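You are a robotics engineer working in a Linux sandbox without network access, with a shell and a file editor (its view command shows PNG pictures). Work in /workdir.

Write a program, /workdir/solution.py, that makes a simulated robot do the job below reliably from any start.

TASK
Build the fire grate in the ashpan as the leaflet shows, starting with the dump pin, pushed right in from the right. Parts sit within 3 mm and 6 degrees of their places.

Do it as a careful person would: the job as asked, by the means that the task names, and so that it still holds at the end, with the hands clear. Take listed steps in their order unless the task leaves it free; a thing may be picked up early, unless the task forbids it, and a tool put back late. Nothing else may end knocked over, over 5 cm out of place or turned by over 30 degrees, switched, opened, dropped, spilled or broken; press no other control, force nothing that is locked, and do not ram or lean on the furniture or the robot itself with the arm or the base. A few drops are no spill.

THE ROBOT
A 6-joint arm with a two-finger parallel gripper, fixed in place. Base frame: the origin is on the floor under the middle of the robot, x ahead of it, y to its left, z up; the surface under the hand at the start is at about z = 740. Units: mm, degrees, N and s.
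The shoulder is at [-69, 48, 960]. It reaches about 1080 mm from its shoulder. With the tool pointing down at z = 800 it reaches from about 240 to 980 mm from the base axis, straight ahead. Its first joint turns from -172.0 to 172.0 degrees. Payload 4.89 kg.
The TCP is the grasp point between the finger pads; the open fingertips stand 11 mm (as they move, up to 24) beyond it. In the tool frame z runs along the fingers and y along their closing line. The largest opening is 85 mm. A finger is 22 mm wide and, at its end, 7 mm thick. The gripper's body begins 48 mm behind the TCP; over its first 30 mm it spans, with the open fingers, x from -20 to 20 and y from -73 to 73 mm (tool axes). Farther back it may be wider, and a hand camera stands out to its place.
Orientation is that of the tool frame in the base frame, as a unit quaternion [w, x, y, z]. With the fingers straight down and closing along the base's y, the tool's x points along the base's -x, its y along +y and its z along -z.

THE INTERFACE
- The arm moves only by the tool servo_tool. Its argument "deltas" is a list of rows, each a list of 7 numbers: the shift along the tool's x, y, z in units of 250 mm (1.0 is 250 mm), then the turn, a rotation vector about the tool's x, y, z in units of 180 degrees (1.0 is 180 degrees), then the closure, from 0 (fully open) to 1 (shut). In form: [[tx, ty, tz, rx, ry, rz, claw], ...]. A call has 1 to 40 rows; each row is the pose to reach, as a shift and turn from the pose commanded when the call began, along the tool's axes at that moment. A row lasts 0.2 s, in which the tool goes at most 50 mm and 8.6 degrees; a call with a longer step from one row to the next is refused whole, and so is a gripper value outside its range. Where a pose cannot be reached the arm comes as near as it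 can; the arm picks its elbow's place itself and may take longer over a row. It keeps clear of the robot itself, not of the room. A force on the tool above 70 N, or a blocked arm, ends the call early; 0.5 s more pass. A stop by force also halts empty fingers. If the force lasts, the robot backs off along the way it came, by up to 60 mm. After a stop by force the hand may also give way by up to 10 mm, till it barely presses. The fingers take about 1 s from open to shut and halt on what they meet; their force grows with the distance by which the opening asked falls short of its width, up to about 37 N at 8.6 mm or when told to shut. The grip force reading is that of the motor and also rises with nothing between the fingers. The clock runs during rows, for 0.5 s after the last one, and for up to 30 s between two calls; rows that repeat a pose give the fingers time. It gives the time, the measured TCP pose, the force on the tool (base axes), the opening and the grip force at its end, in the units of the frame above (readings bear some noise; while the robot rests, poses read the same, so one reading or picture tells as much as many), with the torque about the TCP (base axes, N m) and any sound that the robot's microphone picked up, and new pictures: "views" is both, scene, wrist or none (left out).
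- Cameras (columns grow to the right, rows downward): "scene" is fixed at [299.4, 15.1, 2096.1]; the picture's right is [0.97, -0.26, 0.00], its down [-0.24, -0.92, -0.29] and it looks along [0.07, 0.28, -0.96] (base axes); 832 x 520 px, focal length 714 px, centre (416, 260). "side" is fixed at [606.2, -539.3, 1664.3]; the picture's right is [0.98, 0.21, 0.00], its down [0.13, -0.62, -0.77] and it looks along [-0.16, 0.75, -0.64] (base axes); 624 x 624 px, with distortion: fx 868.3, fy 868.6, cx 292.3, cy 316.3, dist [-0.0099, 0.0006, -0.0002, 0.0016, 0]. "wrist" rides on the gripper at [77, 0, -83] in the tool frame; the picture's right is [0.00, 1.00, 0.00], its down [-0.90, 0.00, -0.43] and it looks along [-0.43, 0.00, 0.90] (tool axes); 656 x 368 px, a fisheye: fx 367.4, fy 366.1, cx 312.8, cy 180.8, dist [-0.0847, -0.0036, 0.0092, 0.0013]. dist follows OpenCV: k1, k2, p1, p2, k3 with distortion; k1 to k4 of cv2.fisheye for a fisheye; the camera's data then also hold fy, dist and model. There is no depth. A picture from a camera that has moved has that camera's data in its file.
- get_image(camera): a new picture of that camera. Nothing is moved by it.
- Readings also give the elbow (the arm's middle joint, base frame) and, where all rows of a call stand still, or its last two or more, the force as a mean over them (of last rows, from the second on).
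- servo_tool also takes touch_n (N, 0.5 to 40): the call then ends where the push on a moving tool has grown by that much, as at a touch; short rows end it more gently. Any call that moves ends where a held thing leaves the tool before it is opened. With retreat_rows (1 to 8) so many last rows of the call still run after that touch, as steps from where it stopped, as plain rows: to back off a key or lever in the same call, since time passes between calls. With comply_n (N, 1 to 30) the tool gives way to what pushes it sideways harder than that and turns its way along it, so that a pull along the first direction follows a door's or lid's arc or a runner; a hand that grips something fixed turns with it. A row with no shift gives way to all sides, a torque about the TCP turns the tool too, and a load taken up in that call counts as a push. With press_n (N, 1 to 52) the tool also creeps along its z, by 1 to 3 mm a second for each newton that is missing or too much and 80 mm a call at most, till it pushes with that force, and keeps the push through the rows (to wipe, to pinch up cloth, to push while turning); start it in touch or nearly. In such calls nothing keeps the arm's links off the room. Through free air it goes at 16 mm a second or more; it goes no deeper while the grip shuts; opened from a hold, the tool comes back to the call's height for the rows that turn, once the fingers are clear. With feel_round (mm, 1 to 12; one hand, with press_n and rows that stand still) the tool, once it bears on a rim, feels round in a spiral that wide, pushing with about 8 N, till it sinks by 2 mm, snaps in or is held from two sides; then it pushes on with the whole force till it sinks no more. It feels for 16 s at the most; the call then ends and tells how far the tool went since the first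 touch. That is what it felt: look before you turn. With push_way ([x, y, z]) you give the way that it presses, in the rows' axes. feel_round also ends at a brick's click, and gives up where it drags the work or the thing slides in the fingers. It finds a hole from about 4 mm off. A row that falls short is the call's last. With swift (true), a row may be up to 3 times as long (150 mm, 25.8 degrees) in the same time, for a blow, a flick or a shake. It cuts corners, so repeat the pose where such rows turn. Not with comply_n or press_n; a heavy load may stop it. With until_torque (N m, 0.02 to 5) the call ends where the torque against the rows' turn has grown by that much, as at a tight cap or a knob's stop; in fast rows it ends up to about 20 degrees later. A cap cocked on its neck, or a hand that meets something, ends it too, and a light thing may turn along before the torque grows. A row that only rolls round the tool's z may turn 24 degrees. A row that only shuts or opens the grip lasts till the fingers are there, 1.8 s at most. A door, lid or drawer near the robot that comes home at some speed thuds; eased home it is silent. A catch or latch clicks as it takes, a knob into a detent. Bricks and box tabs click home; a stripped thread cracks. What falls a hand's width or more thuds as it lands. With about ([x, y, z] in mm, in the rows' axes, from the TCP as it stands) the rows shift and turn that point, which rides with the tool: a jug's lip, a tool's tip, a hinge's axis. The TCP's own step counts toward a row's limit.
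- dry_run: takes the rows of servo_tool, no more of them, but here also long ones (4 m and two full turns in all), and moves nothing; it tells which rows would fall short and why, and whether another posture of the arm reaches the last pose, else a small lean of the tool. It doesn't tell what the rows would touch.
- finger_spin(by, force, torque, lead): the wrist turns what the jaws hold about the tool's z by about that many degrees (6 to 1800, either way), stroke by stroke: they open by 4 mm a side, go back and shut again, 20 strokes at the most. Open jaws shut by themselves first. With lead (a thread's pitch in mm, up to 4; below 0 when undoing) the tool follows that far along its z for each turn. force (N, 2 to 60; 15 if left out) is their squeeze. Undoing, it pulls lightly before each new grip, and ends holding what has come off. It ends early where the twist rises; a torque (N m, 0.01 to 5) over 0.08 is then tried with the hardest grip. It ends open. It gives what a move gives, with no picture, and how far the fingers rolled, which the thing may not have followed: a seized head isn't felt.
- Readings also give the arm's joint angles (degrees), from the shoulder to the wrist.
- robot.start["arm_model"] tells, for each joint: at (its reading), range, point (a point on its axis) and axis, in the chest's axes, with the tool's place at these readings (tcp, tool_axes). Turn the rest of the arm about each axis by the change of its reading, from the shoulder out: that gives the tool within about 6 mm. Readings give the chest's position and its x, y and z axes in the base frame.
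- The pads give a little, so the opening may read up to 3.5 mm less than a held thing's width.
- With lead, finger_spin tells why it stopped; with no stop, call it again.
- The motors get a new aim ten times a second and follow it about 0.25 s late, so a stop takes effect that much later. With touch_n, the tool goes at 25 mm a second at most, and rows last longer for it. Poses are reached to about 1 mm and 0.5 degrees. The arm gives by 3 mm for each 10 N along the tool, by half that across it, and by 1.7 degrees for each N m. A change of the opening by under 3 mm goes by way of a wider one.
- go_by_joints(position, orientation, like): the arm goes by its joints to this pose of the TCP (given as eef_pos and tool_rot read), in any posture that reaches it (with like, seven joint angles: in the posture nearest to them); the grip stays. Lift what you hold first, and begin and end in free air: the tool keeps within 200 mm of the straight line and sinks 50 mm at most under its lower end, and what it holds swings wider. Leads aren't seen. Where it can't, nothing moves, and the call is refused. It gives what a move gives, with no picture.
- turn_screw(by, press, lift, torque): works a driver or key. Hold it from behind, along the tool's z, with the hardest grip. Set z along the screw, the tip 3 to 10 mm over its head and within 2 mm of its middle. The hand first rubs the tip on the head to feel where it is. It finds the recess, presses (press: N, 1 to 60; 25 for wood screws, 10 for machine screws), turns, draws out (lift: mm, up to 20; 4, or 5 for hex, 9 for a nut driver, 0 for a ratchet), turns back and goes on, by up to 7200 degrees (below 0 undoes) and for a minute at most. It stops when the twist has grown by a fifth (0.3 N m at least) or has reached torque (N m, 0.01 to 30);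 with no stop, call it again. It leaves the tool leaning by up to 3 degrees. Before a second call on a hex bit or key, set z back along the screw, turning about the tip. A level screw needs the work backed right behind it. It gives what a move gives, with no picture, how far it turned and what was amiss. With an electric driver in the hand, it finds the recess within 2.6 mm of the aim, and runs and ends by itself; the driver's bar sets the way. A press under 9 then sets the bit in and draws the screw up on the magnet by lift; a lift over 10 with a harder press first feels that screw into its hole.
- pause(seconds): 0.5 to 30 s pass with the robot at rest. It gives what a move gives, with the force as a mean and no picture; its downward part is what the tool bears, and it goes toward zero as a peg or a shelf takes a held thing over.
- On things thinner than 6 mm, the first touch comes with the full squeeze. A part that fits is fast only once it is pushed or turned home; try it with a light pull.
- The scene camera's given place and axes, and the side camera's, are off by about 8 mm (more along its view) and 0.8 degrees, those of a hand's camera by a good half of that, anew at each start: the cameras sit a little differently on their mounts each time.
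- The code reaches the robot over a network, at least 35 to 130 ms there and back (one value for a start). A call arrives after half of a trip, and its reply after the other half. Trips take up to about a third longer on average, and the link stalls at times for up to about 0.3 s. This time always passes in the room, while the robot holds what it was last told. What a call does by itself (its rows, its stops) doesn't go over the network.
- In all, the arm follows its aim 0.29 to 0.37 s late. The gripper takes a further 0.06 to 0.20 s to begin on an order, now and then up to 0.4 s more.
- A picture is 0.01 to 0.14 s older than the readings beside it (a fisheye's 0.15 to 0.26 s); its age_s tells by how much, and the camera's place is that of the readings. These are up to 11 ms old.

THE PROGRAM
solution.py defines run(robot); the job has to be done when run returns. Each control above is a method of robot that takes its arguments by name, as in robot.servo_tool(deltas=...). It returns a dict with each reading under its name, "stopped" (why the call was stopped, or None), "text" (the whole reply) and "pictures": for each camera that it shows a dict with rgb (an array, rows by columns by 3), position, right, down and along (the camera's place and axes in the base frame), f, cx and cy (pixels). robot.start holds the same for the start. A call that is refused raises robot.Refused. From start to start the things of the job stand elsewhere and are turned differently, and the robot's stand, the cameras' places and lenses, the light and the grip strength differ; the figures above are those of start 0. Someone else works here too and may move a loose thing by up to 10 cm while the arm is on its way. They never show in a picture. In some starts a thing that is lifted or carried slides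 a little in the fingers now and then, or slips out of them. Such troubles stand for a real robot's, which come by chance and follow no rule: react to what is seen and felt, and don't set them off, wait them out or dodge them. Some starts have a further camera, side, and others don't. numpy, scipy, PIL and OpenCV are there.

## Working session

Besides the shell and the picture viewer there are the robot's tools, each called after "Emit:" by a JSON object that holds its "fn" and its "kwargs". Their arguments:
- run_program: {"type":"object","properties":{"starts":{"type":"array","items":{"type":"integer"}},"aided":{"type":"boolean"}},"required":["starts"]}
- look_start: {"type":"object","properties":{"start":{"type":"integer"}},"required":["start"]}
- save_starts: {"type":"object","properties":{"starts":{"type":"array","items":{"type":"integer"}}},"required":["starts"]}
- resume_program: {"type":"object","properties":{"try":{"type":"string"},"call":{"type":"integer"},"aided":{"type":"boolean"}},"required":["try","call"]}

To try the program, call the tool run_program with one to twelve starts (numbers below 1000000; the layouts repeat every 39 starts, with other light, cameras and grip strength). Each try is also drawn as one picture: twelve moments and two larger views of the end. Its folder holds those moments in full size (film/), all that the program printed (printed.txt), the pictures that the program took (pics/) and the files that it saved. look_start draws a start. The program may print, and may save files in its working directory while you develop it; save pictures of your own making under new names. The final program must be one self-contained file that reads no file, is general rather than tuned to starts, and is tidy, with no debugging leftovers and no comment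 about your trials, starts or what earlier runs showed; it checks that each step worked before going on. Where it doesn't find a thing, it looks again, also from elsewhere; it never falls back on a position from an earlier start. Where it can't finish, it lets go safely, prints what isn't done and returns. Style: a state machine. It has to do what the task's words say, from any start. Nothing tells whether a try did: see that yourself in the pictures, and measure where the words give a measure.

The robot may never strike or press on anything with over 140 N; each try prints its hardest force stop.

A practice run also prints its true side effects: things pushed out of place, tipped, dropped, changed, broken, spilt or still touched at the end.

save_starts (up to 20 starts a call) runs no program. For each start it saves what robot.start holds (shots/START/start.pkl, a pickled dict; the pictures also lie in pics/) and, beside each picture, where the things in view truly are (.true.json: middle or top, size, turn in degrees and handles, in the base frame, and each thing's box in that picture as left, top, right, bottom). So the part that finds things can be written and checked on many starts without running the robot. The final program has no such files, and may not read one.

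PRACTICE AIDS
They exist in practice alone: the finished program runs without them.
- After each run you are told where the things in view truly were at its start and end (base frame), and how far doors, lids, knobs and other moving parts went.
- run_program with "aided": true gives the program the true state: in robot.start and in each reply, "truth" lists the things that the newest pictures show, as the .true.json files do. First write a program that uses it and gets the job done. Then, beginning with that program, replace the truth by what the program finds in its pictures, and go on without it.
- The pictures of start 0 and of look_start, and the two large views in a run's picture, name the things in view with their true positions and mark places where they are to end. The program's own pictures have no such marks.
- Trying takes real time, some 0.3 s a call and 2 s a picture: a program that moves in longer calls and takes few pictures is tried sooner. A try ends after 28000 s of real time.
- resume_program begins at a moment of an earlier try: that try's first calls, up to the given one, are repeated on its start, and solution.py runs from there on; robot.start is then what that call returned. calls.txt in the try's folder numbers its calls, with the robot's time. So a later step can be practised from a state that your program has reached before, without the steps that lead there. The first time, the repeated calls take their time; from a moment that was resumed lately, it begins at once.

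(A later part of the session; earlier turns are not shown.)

```bash
cd /workdir
ls runs/012_start0 runs/012_start1; du -sh runs/012_start0; df -h /workdir | tail -1; for s in 1 22 35; do echo == $s; grep -B3 -A1 SETBACK runs/012_start$s/trace.txt | cut -c1-200; done
```

```text
runs/012_start0:
calls.txt
film
film.png
pics
printed.txt
solution.py

runs/012_start1:
calls.txt
events.pkl
film
film.png
pics
printed.txt
solution.py
trace.txt
702M	runs/012_start0
/dev/vda        252G  2.9G   79G   4% /
== 1
99 147s CHOOSE (2 cpu) 
106 158s inspect toothed bearer q 0.68 [185.5 74.8 6.4][0 -1 0] moved [0.5 0 0 -0.4 -0.3 0.1] T-est [0.1 -0.1 -0.4] yaw -0 tilt 0
107 158s LOCATE (2 cpu) grip [-36 0 31][-180 0 -180] w 6.0 op 20.0 cost 13 out [0 0 0] goal [0 45 30][0 0 0] drop 0.0
114 172s SETBACK grasp the fingers do not hold the part 
156 213s SURVEY (2 cpu) seated 2 loose 11; bar[-280 -35 29] bar[-190 -35 29] per[185 115 39] rer[185 75 19] rch[-381 69 20] bar[-115 -147 14] bar[116 -204 14] bar[-388 -123 14] bar[-14 -197 13] bar[-8
156 213s CHOOSE (2 cpu) 
163 226s inspect toothed bearer q 0.62 [185.5 74.8 6.9][-1 -1 0] moved [0.2 -0.5 0.5 -0.1 -0.4 0.2] T-est [0.1 -0.2 -0.9] yaw -0 tilt 0
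164 226s LOCATE (2 cpu) grip [36 0 31][180 0 0] w 6.0 op 20.0 cost 13 out [0 0 0] goal [0 45 30][0 0 0] drop 0.0
169 242s SETBACK grasp the fingers do not hold the part 
211 282s SURVEY (2 cpu) seated 2 loose 11; bar[-280 -35 29] bar[-190 -35 29] per[185 115 39] rer[185 75 20] rch[-381 69 20] bar[-115 -147 13] bar[116 -204 14] bar[-388 -123 14] bar[-14 -197 13] bar[-8
== 22
99 140s CHOOSE (2 cpu) 
105 146s inspect toothed bearer q 0.67 [184.8 74.2 5.6][0 0 0] moved [-0.2 -0.5 -1.3 0.5 1 0] T-est [0.3 0.5 0.4] yaw -0 tilt 0
106 146s LOCATE (2 cpu) grip [-36 0 31][-180 0 -180] w 6.0 op 20.0 cost 13 out [0 0 0] goal [0 45 30][0 0 0] drop 0.0
109 156s SETBACK grasp the fingers do not hold the part 
151 192s SURVEY (2 cpu) seated 2 loose 11; bar[-280 -35 29] bar[-190 -35 29] bar[-250 -35 24] per[185 115 39] rer[185 75 19] bar[-89 -185 13] bar[-11 84 22] rch[-287 119 20] bar[11 -141 13] bar[-328 -
151 192s CHOOSE (1 cpu) 
158 205s inspect toothed bearer q 0.63 [185.5 75.5 3.9][0 -2 0] moved [0.4 0 -2.5 -2.3 -1.2 -0.1] T-est [-0.2 -0.9 2.1] yaw 0 tilt 0
159 205s LOCATE (2 cpu) grip [36 0 31][180 0 0] w 6.0 op 20.0 cost 13 out [0 0 0] goal [0 45 30][0 0 0] drop 0.0
166 222s SETBACK grasp the fingers do not hold the part 
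208 261s SURVEY (3 cpu) seated 2 loose 11; bar[-280 -35 29] bar[-190 -35 29] bar[-250 -35 24] per[186 115 40] rer[185 75 19] bar[-89 -184 14] bar[-11 84 22] rch[-287 119 20] bar[11 -141 14] bar[-329 -
--
416 616s inspect grey fire bar q 0.81 [-10.9 84 8.4][0 1 0] moved [0.3 -0.3 0.4 -0.5 0.6 0.1] T-est [-0.2 0 -0.4] yaw -0 tilt 0
417 616s LOCATE (8 cpu) grip [-72 0 45][-180 0 -180] w 7.0 op 21.0 cost 43 out [0 0 0] goal [6 0 40][0 0 -90] drop 7.5
423 642s move [-1.6 72.1 132.2][180 0 99] F [1.2 0 0.4] op 0.2 STOP stopped in row 15: the held thing left the tool; the commanded pose is now the measured one
423 642s SETBACK carry the hand met something on its way 
== 35
128 185s CHOOSE (2 cpu) 
134 192s inspect toothed bearer q 0.67 [185.2 75.4 6.2][1 0 0] moved [-0.1 0.4 -0.3 1.3 -0.6 0.3] T-est [0.4 0.1 -0.2] yaw -0 tilt 0
136 192s LOCATE (2 cpu) grip [36 0 31][180 0 0] w 6.0 op 20.0 cost 13 out [0 0 0] goal [0 45 30][0 0 0] drop 0.0
142 205s SETBACK grasp the fingers do not hold the part 
184 241s SURVEY (2 cpu) seated 2 loose 11; bar[-280 -35 29] bar[-190 -35 29] per[186 115 39] rer[186 75 19] bar[60 -237 13] bar[169 -78 13] rch[-275 93 20] bar[-379 -38 17] bar[-92 17 14] bar[-312 -14
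184 241s CHOOSE (2 cpu) 
190 250s inspect toothed bearer q 0.68 [185.4 75.4 6.2][1 0 0] moved [-0.2 -0.3 0.2 -0.6 -0.1 0.2] T-est [0.1 0.2 -0.2] yaw 0 tilt 0
191 250s LOCATE (2 cpu) grip [-36 0 31][-180 0 -180] w 6.0 op 20.0 cost 13 out [0 0 0] goal [0 45 30][0 0 0] drop 0.0
198 267s SETBACK grasp the fingers do not hold the part 
240 303s SURVEY (2 cpu) seated 2 loose 11; bar[-279 -35 29] bar[-190 -35 29] per[185 115 40] rer[185 76 19] bar[60 -237 13] bar[169 -78 14] rch[-275 93 20] bar[-379 -38 16] bar[-92 17 14] bar[-312 -14
--
259 337s feel 12 [26.4 45.5 78.6][-180 0 0] F [3.4 0.3 0.8] op 5.9 STOP 
262 342s feel 12 [26.2 45.5 78.3][-180 1 0] F [3 -0.8 0.7] op 5.9 STOP 
274 356s inspect toothed bearer q 0.32 [0.8 44.8 28.1][0 1 0] moved [0.8 -0.2 -1.9 0.1 0.9 0.4] T-est [-2.2 -0.4 10.9] yaw -0 tilt 19
274 356s SETBACK check the back bearer is not in its place 
```

```bash
cd /workdir; ls; wc -l src/*.py dev_trace.py; cat build.sh; cat v/opt.py; du -sh runs
```

```text
__pycache__
ba.py
build.sh
cal0.pkl
common.py
dev_log.py
dev_survey.py
dev_trace.py
explib.py
fitgeo.py
geoP.pkl
load.py
meas.py
pics
rp.py
runs
shots
solution.py
src
start0
sv.py
t1.py
t_cal.py
t_find.py
t_ik.py
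t_parts.py
t_plan.py
v
  267 src/a_geom.py
   94 src/b_kit.py
  245 src/c_vision.py
  196 src/d_find.py
  176 src/e_arm.py
  211 src/f_plan.py
  347 src/g_job.py
  113 dev_trace.py
 1649 total
#!/bin/bash
# build.sh [dev files...]  -> solution.py
cd /workdir; cat src/[a-z]_*.py "$@" > solution.py; python3 -m py_compile solution.py && wc -l solution.py
SETBACKS=3
1.2G	runs
```

```bash
cd /workdir; cat src/g_job.py
```

```text
# ----------------------------------------------------------------------------------- the job

TABLE_HEIGHT = 740.0
# Views of the whole work: where the camera is, what it looks at, and its side of the hand.
OVERVIEW = (-50, -200, 430), (-50, -40, 0), 270
SURVEY = [((-130, 110, 230), (0, 10, 30), 140), ((-260, 110, 320), (-210, 60, 0), 180),
          ((-450, 90, 320), (-420, 40, 0), 180), ((-470, -150, 320), (-440, -110, 0), 180),
          ((-310, -160, 320), (-250, -120, 0), 180), ((-150, -100, 200), (0, -20, 30), 250),
          ((-130, -260, 320), (-130, -190, 0), 270), ((0, -60, 230), (0, 0, 30), 270),
          ((130, -260, 320), (130, -190, 0), 270), ((330, -130, 320), (270, -100, 0), 0),
          ((290, 90, 320), (240, 50, 0), 0), ((130, 110, 230), (0, 10, 30), 40)]
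SETBACKS = 16


class State(Enum):
    FIND_KIT = auto()
    SURVEY = auto()
    CHOOSE = auto()
    LOCATE = auto()
    GRASP = auto()
    CARRY = auto()
    INSERT = auto()
    SET_DOWN = auto()
    CHECK = auto()
    VERIFY = auto()
    RECOVER = auto()
    FINISH = auto()
    DONE = auto()


class Job:
    """The state machine; each state is a method of the same name that gives the next state."""

    def __init__(self, robot):
        self.robot, self.arm = robot, Arm(robot)
        self.calibrated, self.setbacks, self.surveys = False, 0, 0
        self.loose, self.seated, self.missed, self.tried = [], {}, [], set()
        self.part = self.seat = self.transfer = None
        self.grip, self.parking = None, False

    def run(self):
        state = State.FIND_KIT
        while state is not State.DONE:
            try:
                state = getattr(self, state.name.lower())()
            except (Setback, self.robot.Refused) as trouble:
                self.setbacks += 1
                print(f"{state.name}: {trouble}")
                state = State.RECOVER if self.setbacks < SETBACKS else State.FINISH

    # What is known of the table.

    def others(self, part=None):
        return FIXTURES + [body for body in self.loose + list(self.seated.values()) if body is not part]

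    def safe_height(self, tool):
        """The TCP's height at which the hand, and what it holds, passes over everything."""
        top = max([70] + [body.skin[:, 2].max() for body in self.others(self.part) if body.shape.colour])
        lowest = Body(hand_shape(round(self.arm.opening)), tool).skin[:, 2].min()
        if self.grip is not None:
            lowest = min(lowest, Body(self.part.shape, tool @ inverse(self.grip)).skin[:, 2].min())
        return top + 12 + tool[2, 3] - lowest

    def travel(self, target):
        height = max(self.safe_height(self.arm.aim), self.safe_height(target))
        self.arm.move(*self.arm.route(target, height))

    def observe(self, eye, target, azimuths):
        """A view from the eye, or from as near to it as the arm can go."""
        base = apply(inverse(self.arm.kit), self.arm.chest[:3, 3])
        for pull, swing in itertools.product(range(0, 200, 30), (0, 20, -20)):
            place = eye + pull * unit((base - eye) * (1, 1, 0))
            goals = [self.arm.viewpoint(place, target, azimuth + swing) for azimuth in azimuths]
            for goal in sorted(goals, key=self.arm.effort):
                if hand_gap(goal, 85, [LEAFLET, ROOM]) > 20 and self.arm.reaches(goal):
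                    self.arm.aim_fingers(85)
                    self.travel(goal)
                    return [self.arm.look()]
        return []

    def inspect(self, part, starts=(0,), slack=(5, 4, 3, 4, 3, 3), reaches=(9, 6, 4, 2.5, 1.5)):
        """Looks at the part from both sides; gives it as it is seen, and how well it fits."""
        azimuth = heading(part.pose[:, 0])
        sides = [part.middle + 205 * Z + k * turn(Z, azimuth) @ (0, 75, 0) for k in (-1, 1)]
        views = []
        for eye in sorted(sides, key=lambda eye: length(eye - self.arm.aim[:3, 3])):
            views += self.observe(np.minimum(eye, (900, 170, 900)), part.middle, (azimuth, azimuth + 180))
        guesses = [Body(part.shape, part.pose @ pose((slide, 0, 0))) for slide in starts]
        merits = [examine(guess, views, self.others(part), slack, reaches) for guess in guesses]
        return unrolled(guesses[int(np.argmax(merits))]), max(merits)

    def plan(self, part, seat, check=True):
        """The best transfer of the part that the arm can do, or None."""
        best = None
        for transfer in transfers(part, seat, self.others(part), self.missed):
            if best and transfer.cost > best[1].cost + 3:
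                break
            place = transfer.goal @ transfer.grip
            ends = [transfer.approach, transfer.pick, shifted(place, 60 * Z), place]
            joints = self.arm.solve(transfer.pick)
            effort = self.arm.effort(transfer.pick) + 2 * self.arm.effort(place, joints) + 10 * transfer.cost
            if effort < (best[0] if best else np.inf) and (not check or self.arm.reaches(*ends)):
                best = effort, transfer

    # The states.

    def find_kit(self):
        """Finds the kit with the fixed cameras, then more closely with the wrist's."""
        for swing in (0, 25, -50, 75):
            if swing:
                turned = pose(rotation=turn(Z, swing)) @ self.arm.aim
                self.arm.move(shifted(turned, Z * max(1100 - turned[2, 3], 0)))
            for camera in self.robot.start["pictures"]:
                view = View(self.robot.get_image(camera=camera)["pictures"][camera])
                kit, score = find_kit(view, TABLE_HEIGHT * Z, 1300, 7, np.arange(-180, 180, 4))
                if score > 0.5:
                    self.arm.kit = kit
                    return State.SURVEY
        print("The kit was not found.")
        return State.FINISH

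    def calibrate(self, views):
        kit, mount, merit = calibrate(views, self.arm.kit, MOUNT, (20, 12, 7, 4, 2.5, 1.5, 1.5))
        if merit < 0.45:
            raise Setback("the ashpan and the boards do not fit the pictures")
        self.arm.kit, self.arm.mount, self.calibrated = kit, mount, True

    def survey(self):
        """Looks over the whole table and finds all parts, loose or seated."""
        self.surveys += 1
        views = self.observe(*OVERVIEW[:2], OVERVIEW[2:])
        if views and not self.calibrated:
            self.arm.table_tint = views[0].table_tint
            step, score = find_kit(views[0], np.zeros(3), 420, 3, np.arange(-6, 7, 1.5))
            self.arm.kit = self.arm.kit @ step if score > 0.45 else self.arm.kit
        nudge = turn(Z, 137 * self.surveys) @ (25, 0, 0) * (self.surveys > 1)
        for eye, target, azimuth in SURVEY:
            views += self.observe(eye + nudge, target, [azimuth])
        if not self.calibrated:
            self.calibrate(views)
        place, score = find_leaflet(views)
        LEAFLET.pose = place if score > 0.6 else LEAFLET.pose
        empty = [seat for seat in SEATS if seat not in self.seated]
        guesses = [Body(seat.shape, seat.pose) for seat in empty if seat in self.tried] + self.loose + stored_parts()
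        parts = find_parts(views, [seat.shape for seat in empty], guesses, FIXTURES + list(self.seated.values()))
        self.loose = [unrolled(part) for part in parts]
        for seat, part in itertools.product(empty, parts):
            if seat.holds(part):
                self.settle_in(seat, part)
        return State.CHOOSE

    def settle_in(self, seat, part):
        self.loose.remove(part)
        self.seated[seat] = Body(seat.shape, seat.pose)

    def choose(self):
        """Takes the next step of the leaflet, but first clears away what lies in its way."""
        seat = next((seat for seat in SEATS if seat not in self.seated), None)
        if seat is None:
            return State.VERIFY
        obstacles = seat.obstacles(self.loose)
        self.seat = None if obstacles else seat
        parts = obstacles or [part for part in self.loose if part.shape is seat.shape]
        if not parts:
            raise Setback(f"no part was found for {seat.name}")
        options = [self.plan(part, self.seat, check=False) for part in parts]
        options = [transfer for transfer in options if transfer]
        if not options:
            raise Setback(f"no part can be gripped for {seat.name}")
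        self.part = min(options, key=lambda transfer: transfer.cost).part
        return State.LOCATE

    def locate(self):
        seen, merit = self.inspect(self.part, starts=(0, -8, 8))
        if merit < 0.5:
            raise Setback("the part is no longer where it was")
        self.part.pose = seen.pose
        self.transfer = self.plan(self.part, self.seat)
        if not self.transfer:
            raise Setback("the part cannot be gripped")
        return State.GRASP

    def grasp(self):
        arm, transfer = self.arm, self.transfer
        self.missed.append(transfer.pick[:3, 3])
        arm.aim_fingers(transfer.opening)
        self.travel(transfer.approach)
        arm.settle(transfer.approach)
        if arm.feel(transfer.pick[:3, 3] - arm.aim[:3, 3], 6) and length(arm.tool[:3, 3] - transfer.pick[:3, 3]) > 2:
            raise Setback("the fingers met something")
        arm.settle(transfer.pick)
        error = twist_between(transfer.pick, arm.tool)
        arm.set_fingers(0)
        self.feel_grip()
        for shift in (transfer.way_out, 25 * Z):
            if shift.any() and arm.feel(shift, 15):
                raise Setback("the part is caught, or has slipped")
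        self.grip = twisted(transfer.grip, error * (1, 0, 1, 0, 1, 0))
        self.missed.pop()
        return State.CARRY

    def carry(self):
        """Brings the part over its goal and looks how it sits in the fingers."""
        arm, transfer = self.arm, self.transfer
        goal = shifted(transfer.goal, PIN_RUN * X * (transfer.seat is SEATS[0]))
        tool = goal @ self.grip
        self.travel(shifted(tool, Z * (self.safe_height(tool) - tool[2, 3])))
        self.feel_grip()
        held = Body(self.part.shape, arm.tool @ inverse(self.grip))
        self.merit = fit(held, [arm.look()], [], (6, 0.01, 0.01, 0.01, 0.01, 0.01), (14, 8, 4, 2.5, 1.5))
        self.grip = inverse(held.pose) @ arm.tool
        return State.INSERT if transfer.seat else State.SET_DOWN

    def feel_grip(self):
        if not -4 < self.arm.opening - self.transfer.width < 2:
            raise Setback("the fingers do not hold the part")

    def held_pose(self):
        return self.arm.tool @ inverse(self.grip)

    def insert(self):
        transfer = self.transfer
        self.tried.add(transfer.seat)
        if transfer.part.shape is PIN:
            self.thread_pin()
        else:
            self.lower_into_seat()
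        self.part.pose = transfer.goal
        return State.CHECK

    def lower_into_seat(self):
        arm, transfer = self.arm, self.transfer
        entry = {BEARER: 31, DAMPER: 53, ARCH: 16}.get(self.part.shape, 18)
        for side, along in ((0, 0), (1.2, 0), (-1.2, 0), (0, 2), (0, -2), (2.4, 0), (-2.4, 0)):
            above = shifted(transfer.goal @ pose((along, side, 0)), entry * Z) @ self.grip
            arm.move(above, step=20)
            arm.settle(above)
            arm.feel(-Z * (entry - transfer.drop + 1.5), 12)
            self.feel_grip()
            height = self.held_pose()[2, 3] - transfer.goal[2, 3]
            if height < transfer.drop + 2:
                return self.let_go()
            arm.move(shifted(arm.aim, Z * (entry - height)), step=15)
        raise Setback("the part does not go into its seat")

    def thread_pin(self):
        arm = self.arm
        for side, up in ((0, 0), (0, 1.5), (0, -1.5), (1.5, 0), (-1.5, 0), (0, 3), (0, -3)):
            before = pose(HOLE + (PIN_RUN - 3, side, up)) @ self.grip
            arm.move(before, step=20)
            arm.settle(before)
            if not arm.feel(-22 * X, 6):
                break
            arm.move(shifted(arm.aim, 8 * X), step=15)
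        else:
            raise Setback("the pin does not find the first hole")
        arm.feel(X * (HOLE[0] + 4 - self.held_pose()[0, 3]), 10)
        if self.held_pose()[0, 3] > HOLE[0] + 7:
            raise Setback("the pin does not find the second hole")
        self.let_go()
        self.push_pin()

    def push_pin(self):
        """Pushes the pin's head home with the shut fingers."""
        arm = self.arm
        behind = pose(HOLE + (18 + 11 + 16, 0, fingertip(0) - 6), upright(180))
        arm.aim_fingers(0)
        self.travel(behind)
        arm.feel(-19 * X, 10)
        arm.move(shifted(arm.aim, 8 * X), shifted(arm.aim, 8 * X + 50 * Z), step=20)

    def set_down(self):
        arm, transfer = self.arm, self.transfer
        above = shifted(transfer.goal, 10 * Z) @ self.grip
        arm.move(above, step=25)
        arm.settle(above)
        arm.feel(-16 * Z, 6)
        self.feel_grip()
        self.let_go()
        self.part.pose = transfer.goal
        return State.CHECK

    def let_go(self):
        """Takes the push off, opens a little and draws the fingers back."""
        arm = self.arm
        arm.set_fingers(self.transfer.width + 6)
        self.grip, self.parking = None, False
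        arm.move(arm.aim @ pose(-30 * Z), step=15)

    def check(self):
        """Looks whether the part has stayed where it was put."""
        seat = self.transfer.seat
        if not seat:
            self.part.pose = self.transfer.goal
            return State.CHOOSE
        seen, merit = self.inspect(self.part, slack=(2,) * 6, reaches=(4, 2.5, 1.5))
        if merit < LIKELY or not seat.holds(seen):
            raise Setback(f"{seat.name} is not in its place")
        self.settle_in(seat, self.part)
        return State.CHOOSE

    def verify(self):
        """Looks over the finished grate once more; the bars show that the bearers are in place."""
        views = []
        for eye, target, azimuth in SURVEY:
            views += self.observe(eye, target, [azimuth]) if target[2] else []
        self.merits = []
        for seat, part in list(self.seated.items()):
            seen = Body(part.shape, part.pose)
            merit = examine(seen, views, self.others(part), (2,) * 6, (4, 2.5, 1.5))
            self.merits.append(merit)
            if part.shape is not BEARER and (merit < 0.3 or not seat.holds(unrolled(seen))):
                del self.seated[seat]
        if len(self.seated) < len(SEATS):
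            raise Setback("a part has left its place")
        return State.FINISH

    def recover(self):
        """Backs away; a part still in the fingers is put down on the table. Then it looks anew."""
        arm = self.arm
        if self.grip is not None and arm.opening > self.transfer.width - 4 and not self.parking:
            self.parking, held = True, Body(self.part.shape, self.held_pose())
            arm.feel(X * max(HOLE[0] + PIN_RUN - held.pose[0, 3], 0) if held.shape is PIN else 30 * Z, 20)
            for self.transfer in parkings(replace(self.transfer, seat=None), self.others(self.part)):
                if arm.reaches(self.transfer.goal @ self.grip):
                    return State.CARRY
        self.withdraw()
        return State.SURVEY

    def withdraw(self):
        arm = self.arm
        arm.set_fingers(min(arm.opening + 8, 85))
        self.grip, self.parking = None, False
        arm.move(arm.aim @ pose(-30 * Z), step=15)
        arm.move(shifted(arm.aim, Z * max(self.safe_height(arm.aim) - arm.aim[2, 3], 10)))

    def finish(self):
        self.withdraw()
        for seat in SEATS:
            if seat not in self.seated:
                print(f"Not done: {seat.name} is not in its place.")
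        return State.DONE


def run(robot):
    Job(robot).run()
```

```bash
cd /workdir; cat src/f_plan.py
```

```text
# ---------------------------------------------------------------------------------- planning

HALF_TURN = pose(rotation=turn(Z, 180))
PIN_RUN = 141.0
CRADLE = np.array([170.0, -105.0, 22.0])
PINCH_TILT = 55.0
# How deep the fingers take each part that stands upright, the best first.
DEPTHS = {PIN: (14,), BEARER: (19, 12, 7), DAMPER: (14.5,), FIRE_BAR: (16, 7), SIDE_BAR: (16, 8), ARCH: (14,)}


@dataclass(eq=False)
class Seat:
    """The place of a part in the finished grate."""
    name: str
    shape: Shape
    pose: np.ndarray

    @property
    def poses(self):
        return [self.pose] + [self.pose @ HALF_TURN] * (self.shape not in (PIN, DAMPER))

    def holds(self, part):
        middle = pose(self.shape.middle)
        gaps = [twist_between(place @ middle, part.pose @ middle) for place in self.poses]
        return part.shape is self.shape and any(length(gap[:3]) < 2.7 and length(gap[3:]) < 5.5 for gap in gaps)

    def obstacles(self, parts):
        """Those of the parts that lie where this one, or the hand that brings it, has to go."""
        if self.shape is PIN:
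            room = Body(Shape([box((-72, 80), (-49, -41), (22, 200)), box((62, 230), (-62, -28), (16, 200))]))
        else:
            room = Body(Shape([box(*zip(self.shape.low + 1, self.shape.high - 1))]), self.pose)
        return [part for part in parts if part.shape is not self.shape and room.distance(part.skin).min() < 0]


SEATS = [Seat("the dump pin", PIN, pose(HOLE)),
         Seat("the front bearer", BEARER, pose((0, -SLOT_Y, 30))),
         Seat("the back bearer", BEARER, pose((0, SLOT_Y, 30))),
         Seat("the damper", DAMPER, pose((0, -79.4, 8))),
         *[Seat(f"the fire bar in notch {k + 1}", FIRE_BAR, pose((NOTCH_X[k], 0, 40), turn(Z, 90)))
           for k in (1, 3, 6, 2, 5, 4)],
         Seat("the left side bar", SIDE_BAR, pose((NOTCH_X[0], 0, 40), turn(Z, 90))),
         Seat("the right side bar", SIDE_BAR, pose((NOTCH_X[7], 0, 40), turn(Z, 90))),
         Seat("the fire arch", ARCH, pose((0, 50.1, 57.6)))]


@dataclass
class Transfer:
    """How a part is picked up, and where it is put."""
    part: Body
    pick: np.ndarray
    grip: np.ndarray
    width: float
    opening: float
    way_out: np.ndarray
    cost: float
    goal: np.ndarray = None
    drop: float = 0.0
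    seat: Seat = None

    @property
    def approach(self):
        return self.pick @ pose(-45 * Z)


def upper_side(part):
    """That one of the part's axes, y or z with either sign, which points up."""
    return max((Z, -Z, Y, -Y), key=lambda side: part.pose[2, :3] @ side)


def unrolled(part):
    """The part; the round pin is first rolled so that its z points up."""
    if part.shape is PIN:
        along = part.pose[:3, 0]
        across = unit(np.cross(Z, along))
        part.pose = pose(part.pose[:3, 3], np.c_[along, across, np.cross(along, across)])
    return part


def hand_gap(tool, opening, bodies):
    """The least distance of the hand from the bodies; none if it would touch the table."""
    hand = Body(hand_shape(round(opening)), tool)
    points = hand.skin
    gaps = [hand.distance(body.skin).min() if body.shape.colour else body.distance(points).min()
            for body in bodies if not body.shape.colour or near([body], tool[:3, 3], 110)]
    return min(gaps + [np.inf]) if points[:, 2].min() > 0.5 else 0.0


def way_out(part, bodies):
    """The shift, if any, that the part needs before it can be lifted; None if it is shut in."""
    points, others = part.skin, near(bodies, part.middle, 200)
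    limit = min(clearance(points, others), 0) - 1.5
    for slide in (0, 30, -30, 70, -70, 110, -110, 140, -140):
        shift = part.pose[:3, 0] * slide + Z * bool(slide)
        steps = [shift * share for share in (0.2, 0.4, 0.6, 0.8)] + [shift + Z * z for z in (4, 10, 18, 28, 45)]
        if all(clearance(points + step, others) > limit for step in steps):
            return shift
    return None


def holds(part):
    """Ways to grip the part from its upper side: the tool's pose in its frame, a width, a cost."""
    shape, up = part.shape, upper_side(part)
    across, skin = np.cross(X, up), shape.skin
    offsets = {PIN: [14], DAMPER: [0], ARCH: [0]}.get(shape, sorted(range(-72, 73, 9), key=abs))
    for offset in offsets:
        beneath = skin[abs(skin[:, 0] - offset) < 11]
        if not len(beneath) or np.ptp(beneath[:, 0]) < 7:
            continue
        top = (beneath @ up).max()
        for depth in DEPTHS[shape] if up[2] else (top - (beneath @ up).min() - 1.2, 4.0):
            gripped = beneath[beneath @ up > top - depth] @ across
            width = np.ptp(gripped)
            place = offset * X + (gripped.min() + width / 2) * across + (top - depth + fingertip(width)) * up
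            for side in [-1] if shape is PIN else [1, -1]:
                grip = pose(place, np.c_[side * X, side * across, -up])
                askew = 0 if shape is PIN else 0.35 * abs(offset) + 4 * (side * offset < -9)
                yield grip, width, askew + 2 * (16 - min(depth, 16))


def picks(part, bodies, missed):
    """Ways to pick the part up, the cheapest first; places where a grip has missed cost more."""
    shift, waiting = way_out(part, bodies), []
    for grip, width, cost in sorted(holds(part), key=lambda hold: hold[2]) if shift is not None else []:
        pick = part.pose @ grip
        again = 40 * sum(length(pick[:3, 3] - place) < 10 for place in missed)
        for spare, penalty in ((14, 0), (8, 8), (4, 25)):
            gap = min(hand_gap(pick @ pose(-back * Z), width + spare, bodies) for back in (0, 20))
            if gap > 0.3:
                total = cost + again + penalty + 10 * max(2.5 - gap, 0)
                waiting.append(Transfer(part, pick, grip, width, width + spare, shift, total))
            if gap > 2.5:
                break
        waiting.sort(key=lambda transfer: transfer.cost)
        while waiting and waiting[0].cost <= cost:
            yield waiting.pop(0)
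    yield from waiting


def pinches(part, bodies):
    """Ways to grip a part that lies flat on the cradle by its top edge, so that it turns up."""
    top, up = part.pose[:3, 2], part.pose[:3, :3] @ upper_side(part)
    edge = apply(part.pose, part.shape.high[2] * Z)
    along = -np.sin(np.radians(PINCH_TILT)) * top - np.cos(np.radians(PINCH_TILT)) * up
    width = part.shape.high[1] - part.shape.low[1]
    for side in (1, -1):
        rotation = np.c_[side * part.pose[:3, 0], np.cross(along, side * part.pose[:3, 0]), along]
        pick = pose(edge - 5 * top + (9 - fingertip(width)) * along, rotation)
        grip = pose((part.shape.high[2] - 13 + fingertip(width)) * Z, np.c_[side * X, -side * Y, -Z])
        if min(hand_gap(pick @ pose(-back * Z), 32, bodies) for back in (0, 20, 45)) > 0.3:
            yield Transfer(part, pick, grip, width, 32, np.zeros(3), 0)


def on_cradle(part):
    return (abs(upper_side(part)[1]) and length(part.middle - CRADLE) < 16
            and abs(part.pose[0, 0]) > 0.97 and part.pose[1, 2] < 0)


def seatings(transfer, seat, bodies):
    """The transfer, ending in the seat; between two bars, a bar is let go just above its place."""
    depth = transfer.part.shape.high[2] - transfer.grip[2, 3] + fingertip(transfer.width)
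    drops = (0, depth + 0.5) if seat.shape is FIRE_BAR and depth < 8 else (0,)
    for goal in seat.poses:
        for drop in drops:
            tool = shifted(goal, drop * Z + 4 * X * (seat.shape is PIN)) @ transfer.grip
            if hand_gap(tool, transfer.width + 5, bodies) > 0.3:
                yield replace(transfer, goal=goal, drop=drop, seat=seat)
                break


def cradlings(transfer, bodies):
    """The transfer, ending flat on the cradle's posts with the part's top edge to the front."""
    shape, side = transfer.part.shape, upper_side(transfer.part)[1]
    rotation = np.c_[side * X, side * Z, -Y]
    goal = pose(CRADLE - rotation @ (0, -side * shape.high[1], 17 if shape is not BEARER else 10), rotation)
    if hand_gap(goal @ transfer.grip, transfer.width + 10, bodies) > 0.3 and clearance(apply(goal, shape.skin), bodies) > -1:
        yield replace(transfer, goal=goal)


def parkings(transfer, bodies):
    """The transfer, ending on a free piece of the table with the same side up as in the hand."""
    shape, up = transfer.part.shape, -transfer.grip[:3, 2]
    level = np.array([X, np.cross(up, X), up])
    spots = sorted(lattice((-440, -350), (320, -170), 40), key=lambda spot: length(spot - transfer.part.middle[:2]))
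    count = 0
    for spot, yaw in itertools.product(spots, (0, 90, 180, 270)):
        points = (shape.skin - shape.middle) @ (turn(Z, yaw) @ level).T
        place = np.r_[spot, -points[:, 2].min()]
        if count < 16 and min(body.distance(points[::5] + place).min() for body in bodies + [PINCH_ROOM]) > 32:
            count += 1
            yield replace(transfer, goal=pose(place, turn(Z, yaw) @ level) @ pose(-shape.middle))


PINCH_ROOM = Body(Shape([box((130, 210), (-200, -100), (0, 100))]))


def transfers(part, seat, bodies, missed):
    """All ways to bring the part nearer to the seat, or out of the way if there is none; best first."""
    if on_cradle(part):
        for transfer in pinches(part, bodies):
            yield from parkings(transfer, bodies)
    options, spare_options = itertools.tee(picks(part, bodies, missed))
    for transfer in options if seat else []:
        if upper_side(part)[2] > 0:
            yield from seatings(transfer, seat, bodies)
        elif upper_side(part)[1] and abs(transfer.grip[0, 3]) < 30:
            yield from cradlings(transfer, bodies)
    for transfer in spare_options:
        yield from (replace(parking, cost=parking.cost + 100) for parking in parkings(transfer, bodies))
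```

```bash
cd /workdir; cat src/a_geom.py src/b_kit.py
```

```text
"""Builds the fire grate in its ashpan, in the order of the leaflet.

The work is planned in the kit's frame: the origin lies on the table under the middle of the
ashpan, x points to its right, y to its back and z up. Units are mm, degrees and N.
"""
import itertools
from collections import Counter
from dataclasses import dataclass, field, replace
from enum import Enum, auto
from functools import cached_property, lru_cache

import cv2
import numpy as np
from scipy.spatial.transform import Rotation

# ---------------------------------------------------------------------------------- geometry

X, Y, Z = np.eye(3)


def turn(axis, degrees):
    return Rotation.from_rotvec(np.asarray(axis, float) * degrees, degrees=True).as_matrix()


def pose(position=(0, 0, 0), rotation=np.eye(3)):
    matrix = np.eye(4)
    matrix[:3, :3], matrix[:3, 3] = rotation, position
    return matrix


def inverse(matrix):
    return pose(-matrix[:3, :3].T @ matrix[:3, 3], matrix[:3, :3].T)


def apply(matrix, points):
    return np.asarray(points, float) @ matrix[:3, :3].T + matrix[:3, 3]


def shifted(matrix, shift):
    return pose(shift) @ matrix


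def twisted(matrix, twist):
    """The pose after a shift and a rotation vector, both along its own axes."""
    return matrix @ pose(twist[:3], Rotation.from_rotvec(twist[3:], degrees=True).as_matrix())


def twist_between(first, second):
    step = inverse(first) @ second
    return np.r_[step[:3, 3], Rotation.from_matrix(step[:3, :3]).as_rotvec(degrees=True)]


def length(vectors):
    return np.linalg.norm(vectors, axis=-1)


def unit(vectors):
    return vectors / np.maximum(length(vectors), 1e-9)[..., None]


def dot(first, second):
    return np.sum(first * second, axis=-1)


def heading(vector):
    return np.degrees(np.arctan2(vector[1], vector[0]))


def wrapped(degrees):
    return (degrees + 180.0) % 360.0 - 180.0


class Prism:
    """A polygon drawn out along one axis; its corners are given in the other two axes."""

    def __init__(self, corners, axis, low, high):
        corners = np.array(corners, float)
        following = np.roll(corners, -1, 0)
        if np.sum(corners[:, 0] * following[:, 1] - corners[:, 1] * following[:, 0]) < 0:
            corners = corners[::-1]
        self.corners, self.sides = corners, np.roll(corners, -1, 0) - corners
        self.axis, self.plane = axis, [k for k in range(3) if k != axis]
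        self.low = self.lift(corners.min(0), min(low, high))
        self.high = self.lift(corners.max(0), max(low, high))
        self.is_box = len(corners) == 4 and not self.sides.prod(1).any()

    def lift(self, flat, height):
        points = np.empty(np.shape(flat)[:-1] + (3,))
        points[..., self.plane], points[..., self.axis] = flat, height
        return points

    def encloses(self, flat):
        offset = flat[:, None] - self.corners
        spans = (offset[..., 1] < 0) != (offset[..., 1] < self.sides[:, 1])
        side = offset[..., 0] * self.sides[:, 1] - offset[..., 1] * self.sides[:, 0]
        return (spans & (side * self.sides[:, 1] < 0)).sum(1) % 2 == 1

    def distance(self, points):
        """Signed distance of points; beyond 15 mm it is that of the bounding box."""
        beyond = np.maximum(self.low - points, points - self.high)
        result = length(np.maximum(beyond, 0)) + np.minimum(beyond.max(1), 0)
        near = result < 15
        if not self.is_box and near.any():
            flat = points[near][:, self.plane]
            offset = flat[:, None] - self.corners
            share = np.clip(dot(offset, self.sides) / dot(self.sides, self.sides), 0, 1)
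            across = length(offset - share[..., None] * self.sides).min(1)
            both = np.c_[np.where(self.encloses(flat), -across, across), beyond[near, self.axis]]
            result[near] = length(np.maximum(both, 0)) + np.minimum(both.max(1), 0)
        return result

    def entry(self, origin, rays):
        """The multiple of each ray at which it enters the prism, or infinity."""
        first, second = (self.low - origin) / rays, (self.high - origin) / rays
        start = np.maximum(np.minimum(first, second).max(1), 0)
        end = np.maximum(first, second).min(1)
        result = np.where(start < end, start, np.inf)
        hit = start < end
        if not self.is_box and hit.any():
            start, end, flat = start[hit], end[hit], rays[hit][:, self.plane]
            offset = self.corners - origin[self.plane]
            cross = flat[:, :1] * self.sides[:, 1] - flat[:, 1:] * self.sides[:, 0] + 1e-12
            at = (offset[:, 0] * self.sides[:, 1] - offset[:, 1] * self.sides[:, 0]) / cross
            share = (offset[:, 0] * flat[:, 1:] - offset[:, 1] * flat[:, :1]) / cross
            valid = (share >= 0) & (share <= 1) & (at >= start[:, None]) & (at <= end[:, None])
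            inside = self.encloses(origin[self.plane] + flat * (start[:, None] + 1e-6))
            result[hit] = np.where(inside, start, np.where(valid, at, np.inf).min(1))
        return result

    def edges(self, step):
        """Rows of point, tangent and the normals of the two faces that meet there."""
        along = np.eye(3)[self.axis]
        low, high = self.low[self.axis], self.high[self.axis]
        tangents = self.lift(unit(self.sides), 0)
        normals = self.lift(unit(self.sides)[:, ::-1] * (1, -1), 0)
        rows = []
        for k, corner in enumerate(self.corners):
            for share in spread(length(self.sides[k]), step):
                flat = corner + share * self.sides[k]
                rows.append((self.lift(flat, low), tangents[k], normals[k], -along))
                rows.append((self.lift(flat, high), tangents[k], normals[k], along))
            for share in spread(high - low, step):
                point = self.lift(corner, low + share * (high - low))
                rows.append((point, along, normals[k - 1], normals[k]))
        return np.array(rows)

    def skin(self, step):
        """Points on the surface, no farther apart than about the step."""
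        low, high = self.low[self.axis], self.high[self.axis]
        rim = np.array([corner + share * side for corner, side in zip(self.corners, self.sides)
                        for share in np.arange(0, 1, step / max(length(side), step))])
        grid = lattice(self.low[self.plane], self.high[self.plane], step)
        caps = grid[self.encloses(grid)]
        heights = np.linspace(low, high, int(np.ceil((high - low) / step)) + 1)
        return np.vstack([self.lift(rim, height) for height in heights]
                         + [self.lift(caps, low), self.lift(caps, high)])


def spread(span, step):
    """Evenly spaced shares of a span, none if it is too short to be seen."""
    count = max(round(span / step), 1) if span > 2 else 0
    return (np.arange(count) + 0.5) / max(count, 1)


def lattice(low, high, step):
    axes = [a + (b - a) * spread(max(b - a, 3), step) for a, b in zip(low, high)]
    return np.stack(np.meshgrid(*axes), -1).reshape(-1, len(axes))


def box(xs, ys, zs):
    return Prism([(xs[0], ys[0]), (xs[1], ys[0]), (xs[1], ys[1]), (xs[0], ys[1])], 2, *zs)


def circle(centre, radius, count=16):
    angles = 2 * np.pi * np.arange(count) / count
    return np.c_[np.cos(angles), np.sin(angles)] * radius + centre


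def mirrored(half):
    return list(half) + [(-u, v) for u, v in reversed(half) if u]


class Shape:
    """A union of prisms; those after the first may have a trim colour, and holes add their rims."""

    def __init__(self, prisms, colour=None, trim=None, holes=(), step=4.0):
        self.prisms, self.colour, self.trim, self.holes, self.step = prisms, colour, trim, holes, step
        self.low = np.min([prism.low for prism in prisms], 0)
        self.high = np.max([prism.high for prism in prisms], 0)
        self.bounds, self.middle = box(*zip(self.low, self.high)), (self.low + self.high) / 2

    def distance(self, points):
        result = self.bounds.distance(points)
        near = result < 15
        if near.any():
            result[near] = np.min([prism.distance(points[near]) for prism in self.prisms], 0)
        return result

    def entry(self, origin, rays):
        rays = rays + 1e-9
        result = self.bounds.entry(origin, rays)
        hit = np.isfinite(result)
        if hit.any():
            result[hit] = np.min([prism.entry(origin, rays[hit]) for prism in self.prisms], 0)
        return result

    @cached_property
    def skin(self):
        return np.vstack([prism.skin(self.step) for prism in self.prisms])

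    @cached_property
    def cores(self):
        """Each colour of the shape, with some points well inside a piece of that colour."""
        cores = {}
        for colour, prism in zip([self.colour] + [self.trim] * bool(self.trim), self.prisms):
            points = lattice(prism.low, prism.high, 1.5)
            depth = prism.distance(points)
            points = points[depth < 0.6 * depth.min()]
            cores[colour] = points[np.linspace(0, len(points) - 1, 53).astype(int)]
        return cores

    @cached_property
    def edges(self):
        """Rows of point, tangent and two face normals, without the seams, and their colours."""
        rows = []
        for prism in self.prisms:
            edges = prism.edges(self.step)
            point, _, first, second = edges.transpose(1, 0, 2)
            a, b, c = (np.zeros(len(edges), bool) for _ in range(3))
            for other in self.prisms:
                if other is not prism:
                    a |= other.distance(point + 0.2 * (first - second)) < 0
                    b |= other.distance(point + 0.2 * (second - first)) < 0
                    c |= other.distance(point + 0.2 * (first + second)) < 0
            edges[a & c, 2] *= -1
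            edges[b & c, 3] *= -1
            rows.append(edges[~(a | b | c) | (c & (a != b))])
        for centre, normal, radius in self.holes:
            for u, v in circle((0, 0), 1, 12):
                outward = u * np.roll(normal, 1) + v * np.roll(normal, 2)
                rows.append([(centre + radius * outward, np.cross(normal, outward), normal, -outward)])
        colours = np.full(sum(map(len, rows)), self.trim or self.colour)
        colours[:len(rows[0])] = self.colour
        return np.vstack(rows), colours


@dataclass(eq=False)
class Body:
    """A shape at a pose."""
    shape: Shape
    pose: np.ndarray = field(default_factory=pose)

    def distance(self, points):
        return self.shape.distance(apply(inverse(self.pose), points))

    def entry(self, origin, rays):
        return self.shape.entry(apply(inverse(self.pose), origin), rays @ self.pose[:3, :3])

    @property
    def skin(self):
        return apply(self.pose, self.shape.skin)

    @property
    def middle(self):
        return apply(self.pose, self.shape.middle)


# ----------------------------------------------------------------------------------- the kit

# The tint of each colour is log(red / green) and log(blue / green), less those of the table.
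# Brown counts as red.
GREEN, WOOD, GREY, BRASS, RED = range(5)
TINTS = np.float32([(0, 0), (0.42, -0.16), (0.18, 0.15), (0.38, -0.45), (0.58, -0.15)])

RIM = 58.0
SLOT_Y = 45.0
HOLE = np.array([63.3, -SLOT_Y, 27.0])
NOTCH_X = np.arange(-42.0, 43.0, 12.0)
RACK_X, RACK_Y, RAIL_TOP = np.arange(-340.0, -129.0, 30.0), -35.0, 23.0


def notches(places, width, mouth, floor, top):
    """The corners of a top edge with chamfered notches, from right to left."""
    half = [(mouth / 2, top), (width / 2, top - 3), (width / 2, floor)]
    return [(place + u, v) for place in sorted(places, reverse=True) for u, v in mirrored(half)]


def ashpan_shape():
    side = ([(-77.5, 8), (77.5, 8), (77.5, RIM)] + notches([SLOT_Y], 6.7, 11, 30, RIM)
            + notches([-SLOT_Y], 6.7, 11, 18, RIM) + [(-77.5, RIM)])
    prisms = [box((-52, 52), (-71.5, 71.5), (8, 11)), box((-52, 52), (71.5, 77.5), (8, RIM)),
              box((-52, 52), (-77.5, -71.5), (8, 17)), box((-52, 52), (-77.5, -71.5), (41.5, RIM))]
    for k in (-1, 1):
        prisms += [Prism(side, 0, k * 52, k * 58),
                   box((k * 27.2, k * 52), (-77.5, -71.5), (17, 41.5)),
                   box((k * 58, k * 62), (-57, -33), (10.4, 56)),
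                   box((k * 58, k * 71), (38.2, 62), (11, 57.6)),
                   Prism(circle((k * 64, 50), 2.9, 12), 2, 57.6, 70),
                   box((k * 29, k * 42), (-84.6, -81.4), (8, 49.3)),
                   box((k * 35.6, k * 42), (-81.4, -77.5), (8, 49.3))]
    return Shape(prisms, GREY)


def wooden_shapes():
    rail = ([(-355, 6), (-115, 6), (-115, RAIL_TOP)] + notches(RACK_X, 8.4, 11, 16, RAIL_TOP)
            + [(-355, RAIL_TOP)])
    post = [(-117, 5), (-93, 5), (-93, 22)] + notches([-105], 8, 13, 15, 22) + [(-117, 22)]
    return [Shape([box((-76, 76), (-94, 81), (0, 7.8))], WOOD),
            Shape([box((-357, -113), (-95, 25), (0, 5.8)), Prism(rail, 1, -83, -77),
                   Prism(rail, 1, 7, 13)], WOOD),
            Shape([box((135, 235), (13, 137), (0, 5.8))], WOOD),
            Shape([box((112, 228), (-119, -91), (0, 4.8)), Prism(post, 0, 119, 125),
                   Prism(post, 0, 215, 221)], WOOD)]


ASHPAN = Body(ashpan_shape())
BOARDS = [Body(shape) for shape in wooden_shapes()]
LEAFLET = Body(Shape([Prism([(-103, 0), (103, 0), (103, 272), (60, 272)], 0, -216, 216)]), pose((0, 282, 0)))
TABLE = Body(Shape([box((-580, 900), (-408, 385), (-50, 0))]))
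# The walls, and the larger things of the kit next to this one.
ROOM = Body(Shape([box((-900, -590), (-900, 900), (0, 900)), box((-900, 900), (395, 900), (0, 900)),
                   box((415, 900), (170, 395), (0, 280)), box((420, 900), (-110, 170), (0, 90))]))
FIXTURES = [ASHPAN, *BOARDS, LEAFLET, ROOM]

# Every part has its length along x and its thickness along y, and stands on z = 0.
BELLY = [(30, 0), (40, 6), (64.5, 6), (70, 11.5)]
FIRE_BAR = Shape([Prism(mirrored(BELLY + [(70, 28)]), 1, -3.5, 3.5)], GREY, step=3)
SIDE_BAR = Shape([Prism(mirrored(BELLY + [(70, 28), (61.5, 37)]), 1, -3.5, 3.5)], RED, step=3)
BEARER = Shape([Prism([(-57.4, 2), (-55.4, 0), (55.4, 0), (57.4, 2), (57.4, 26)]
                      + notches(NOTCH_X, 8.4, 11, 16, 26) + [(-57.4, 26)], 1, -3, 3)], GREY, step=3)
DAMPER = Shape([Prism(mirrored([(32.5, 0), (34.8, 2.5), (34.8, 47), (12, 47), (12, 66)]), 1, -1.5, 1.5),
                Prism(circle((0, 55), 7), 1, -12.5, -6.5), Prism(circle((0, 55), 3), 1, -6.5, -1.5)],
               RED, BRASS, step=3)
ARCH = Shape([Prism(mirrored([(0, 39.2), (15, 38.3), (30, 35.3), (44, 30), (48.5, 26.6), (51.6, 22),
                              (51.6, 1.6), (71, 1.6), (71, 0), (50, 0), (50, 21.5), (47.3, 25.5),
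                              (43.2, 28.6), (29.6, 33.8), (14.8, 36.7), (0, 37.6)]), 1, -17, 17)],
             GREY, holes=[((x, 0, 1.6), Z, 3.4) for x in (-64, 64)], step=3)
# The pin's origin is on its axis, where the shaft meets the head; its tip lies at x = -133.
PIN = Shape([Prism(circle((0, 0), 3, 12), 0, -133, 0), Prism(circle((0, 0), 8, 24), 0, 0, 18)],
            GREY, BRASS, step=2)


def fingertip(opening):
    """How far the fingertips stand beyond the TCP."""
    return float(np.interp(opening, (0, 17, 34, 50, 68, 85), (24, 24.1, 23.1, 20.8, 16.8, 11)))


@lru_cache(maxsize=None)
def hand_shape(opening, margin=0.0):
    """The gripper and its camera in the tool's frame; the first two prisms are the pads."""
    half, tip = opening / 2, fingertip(opening)
    pieces = [(11, half, half + 7.5, tip - 38, tip), (8, half + 7, half + 13, tip - 38, tip - 12),
              (20, half, half + 15, tip - 62, tip - 37), (15, half, half + 33, tip - 65, tip - 44),
              (20, 0, max(half + 33, 63), -105, tip - 62), (38, 0, 38, -150, -72), (50, 0, 50, -300, -150)]
    prisms = [box((-x - margin, x + margin), (k * (inner - margin), k * (outer + margin)), (back, front + margin))
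              for x, inner, outer, back, front in pieces for k in (-1, 1)]
    if not margin:
        prisms += [box((55, 102), (-22, 22), (-122, -68)), box((-68, -35), (-35, 35), (-160, -90))]
    return Shape(prisms, step=5)
```

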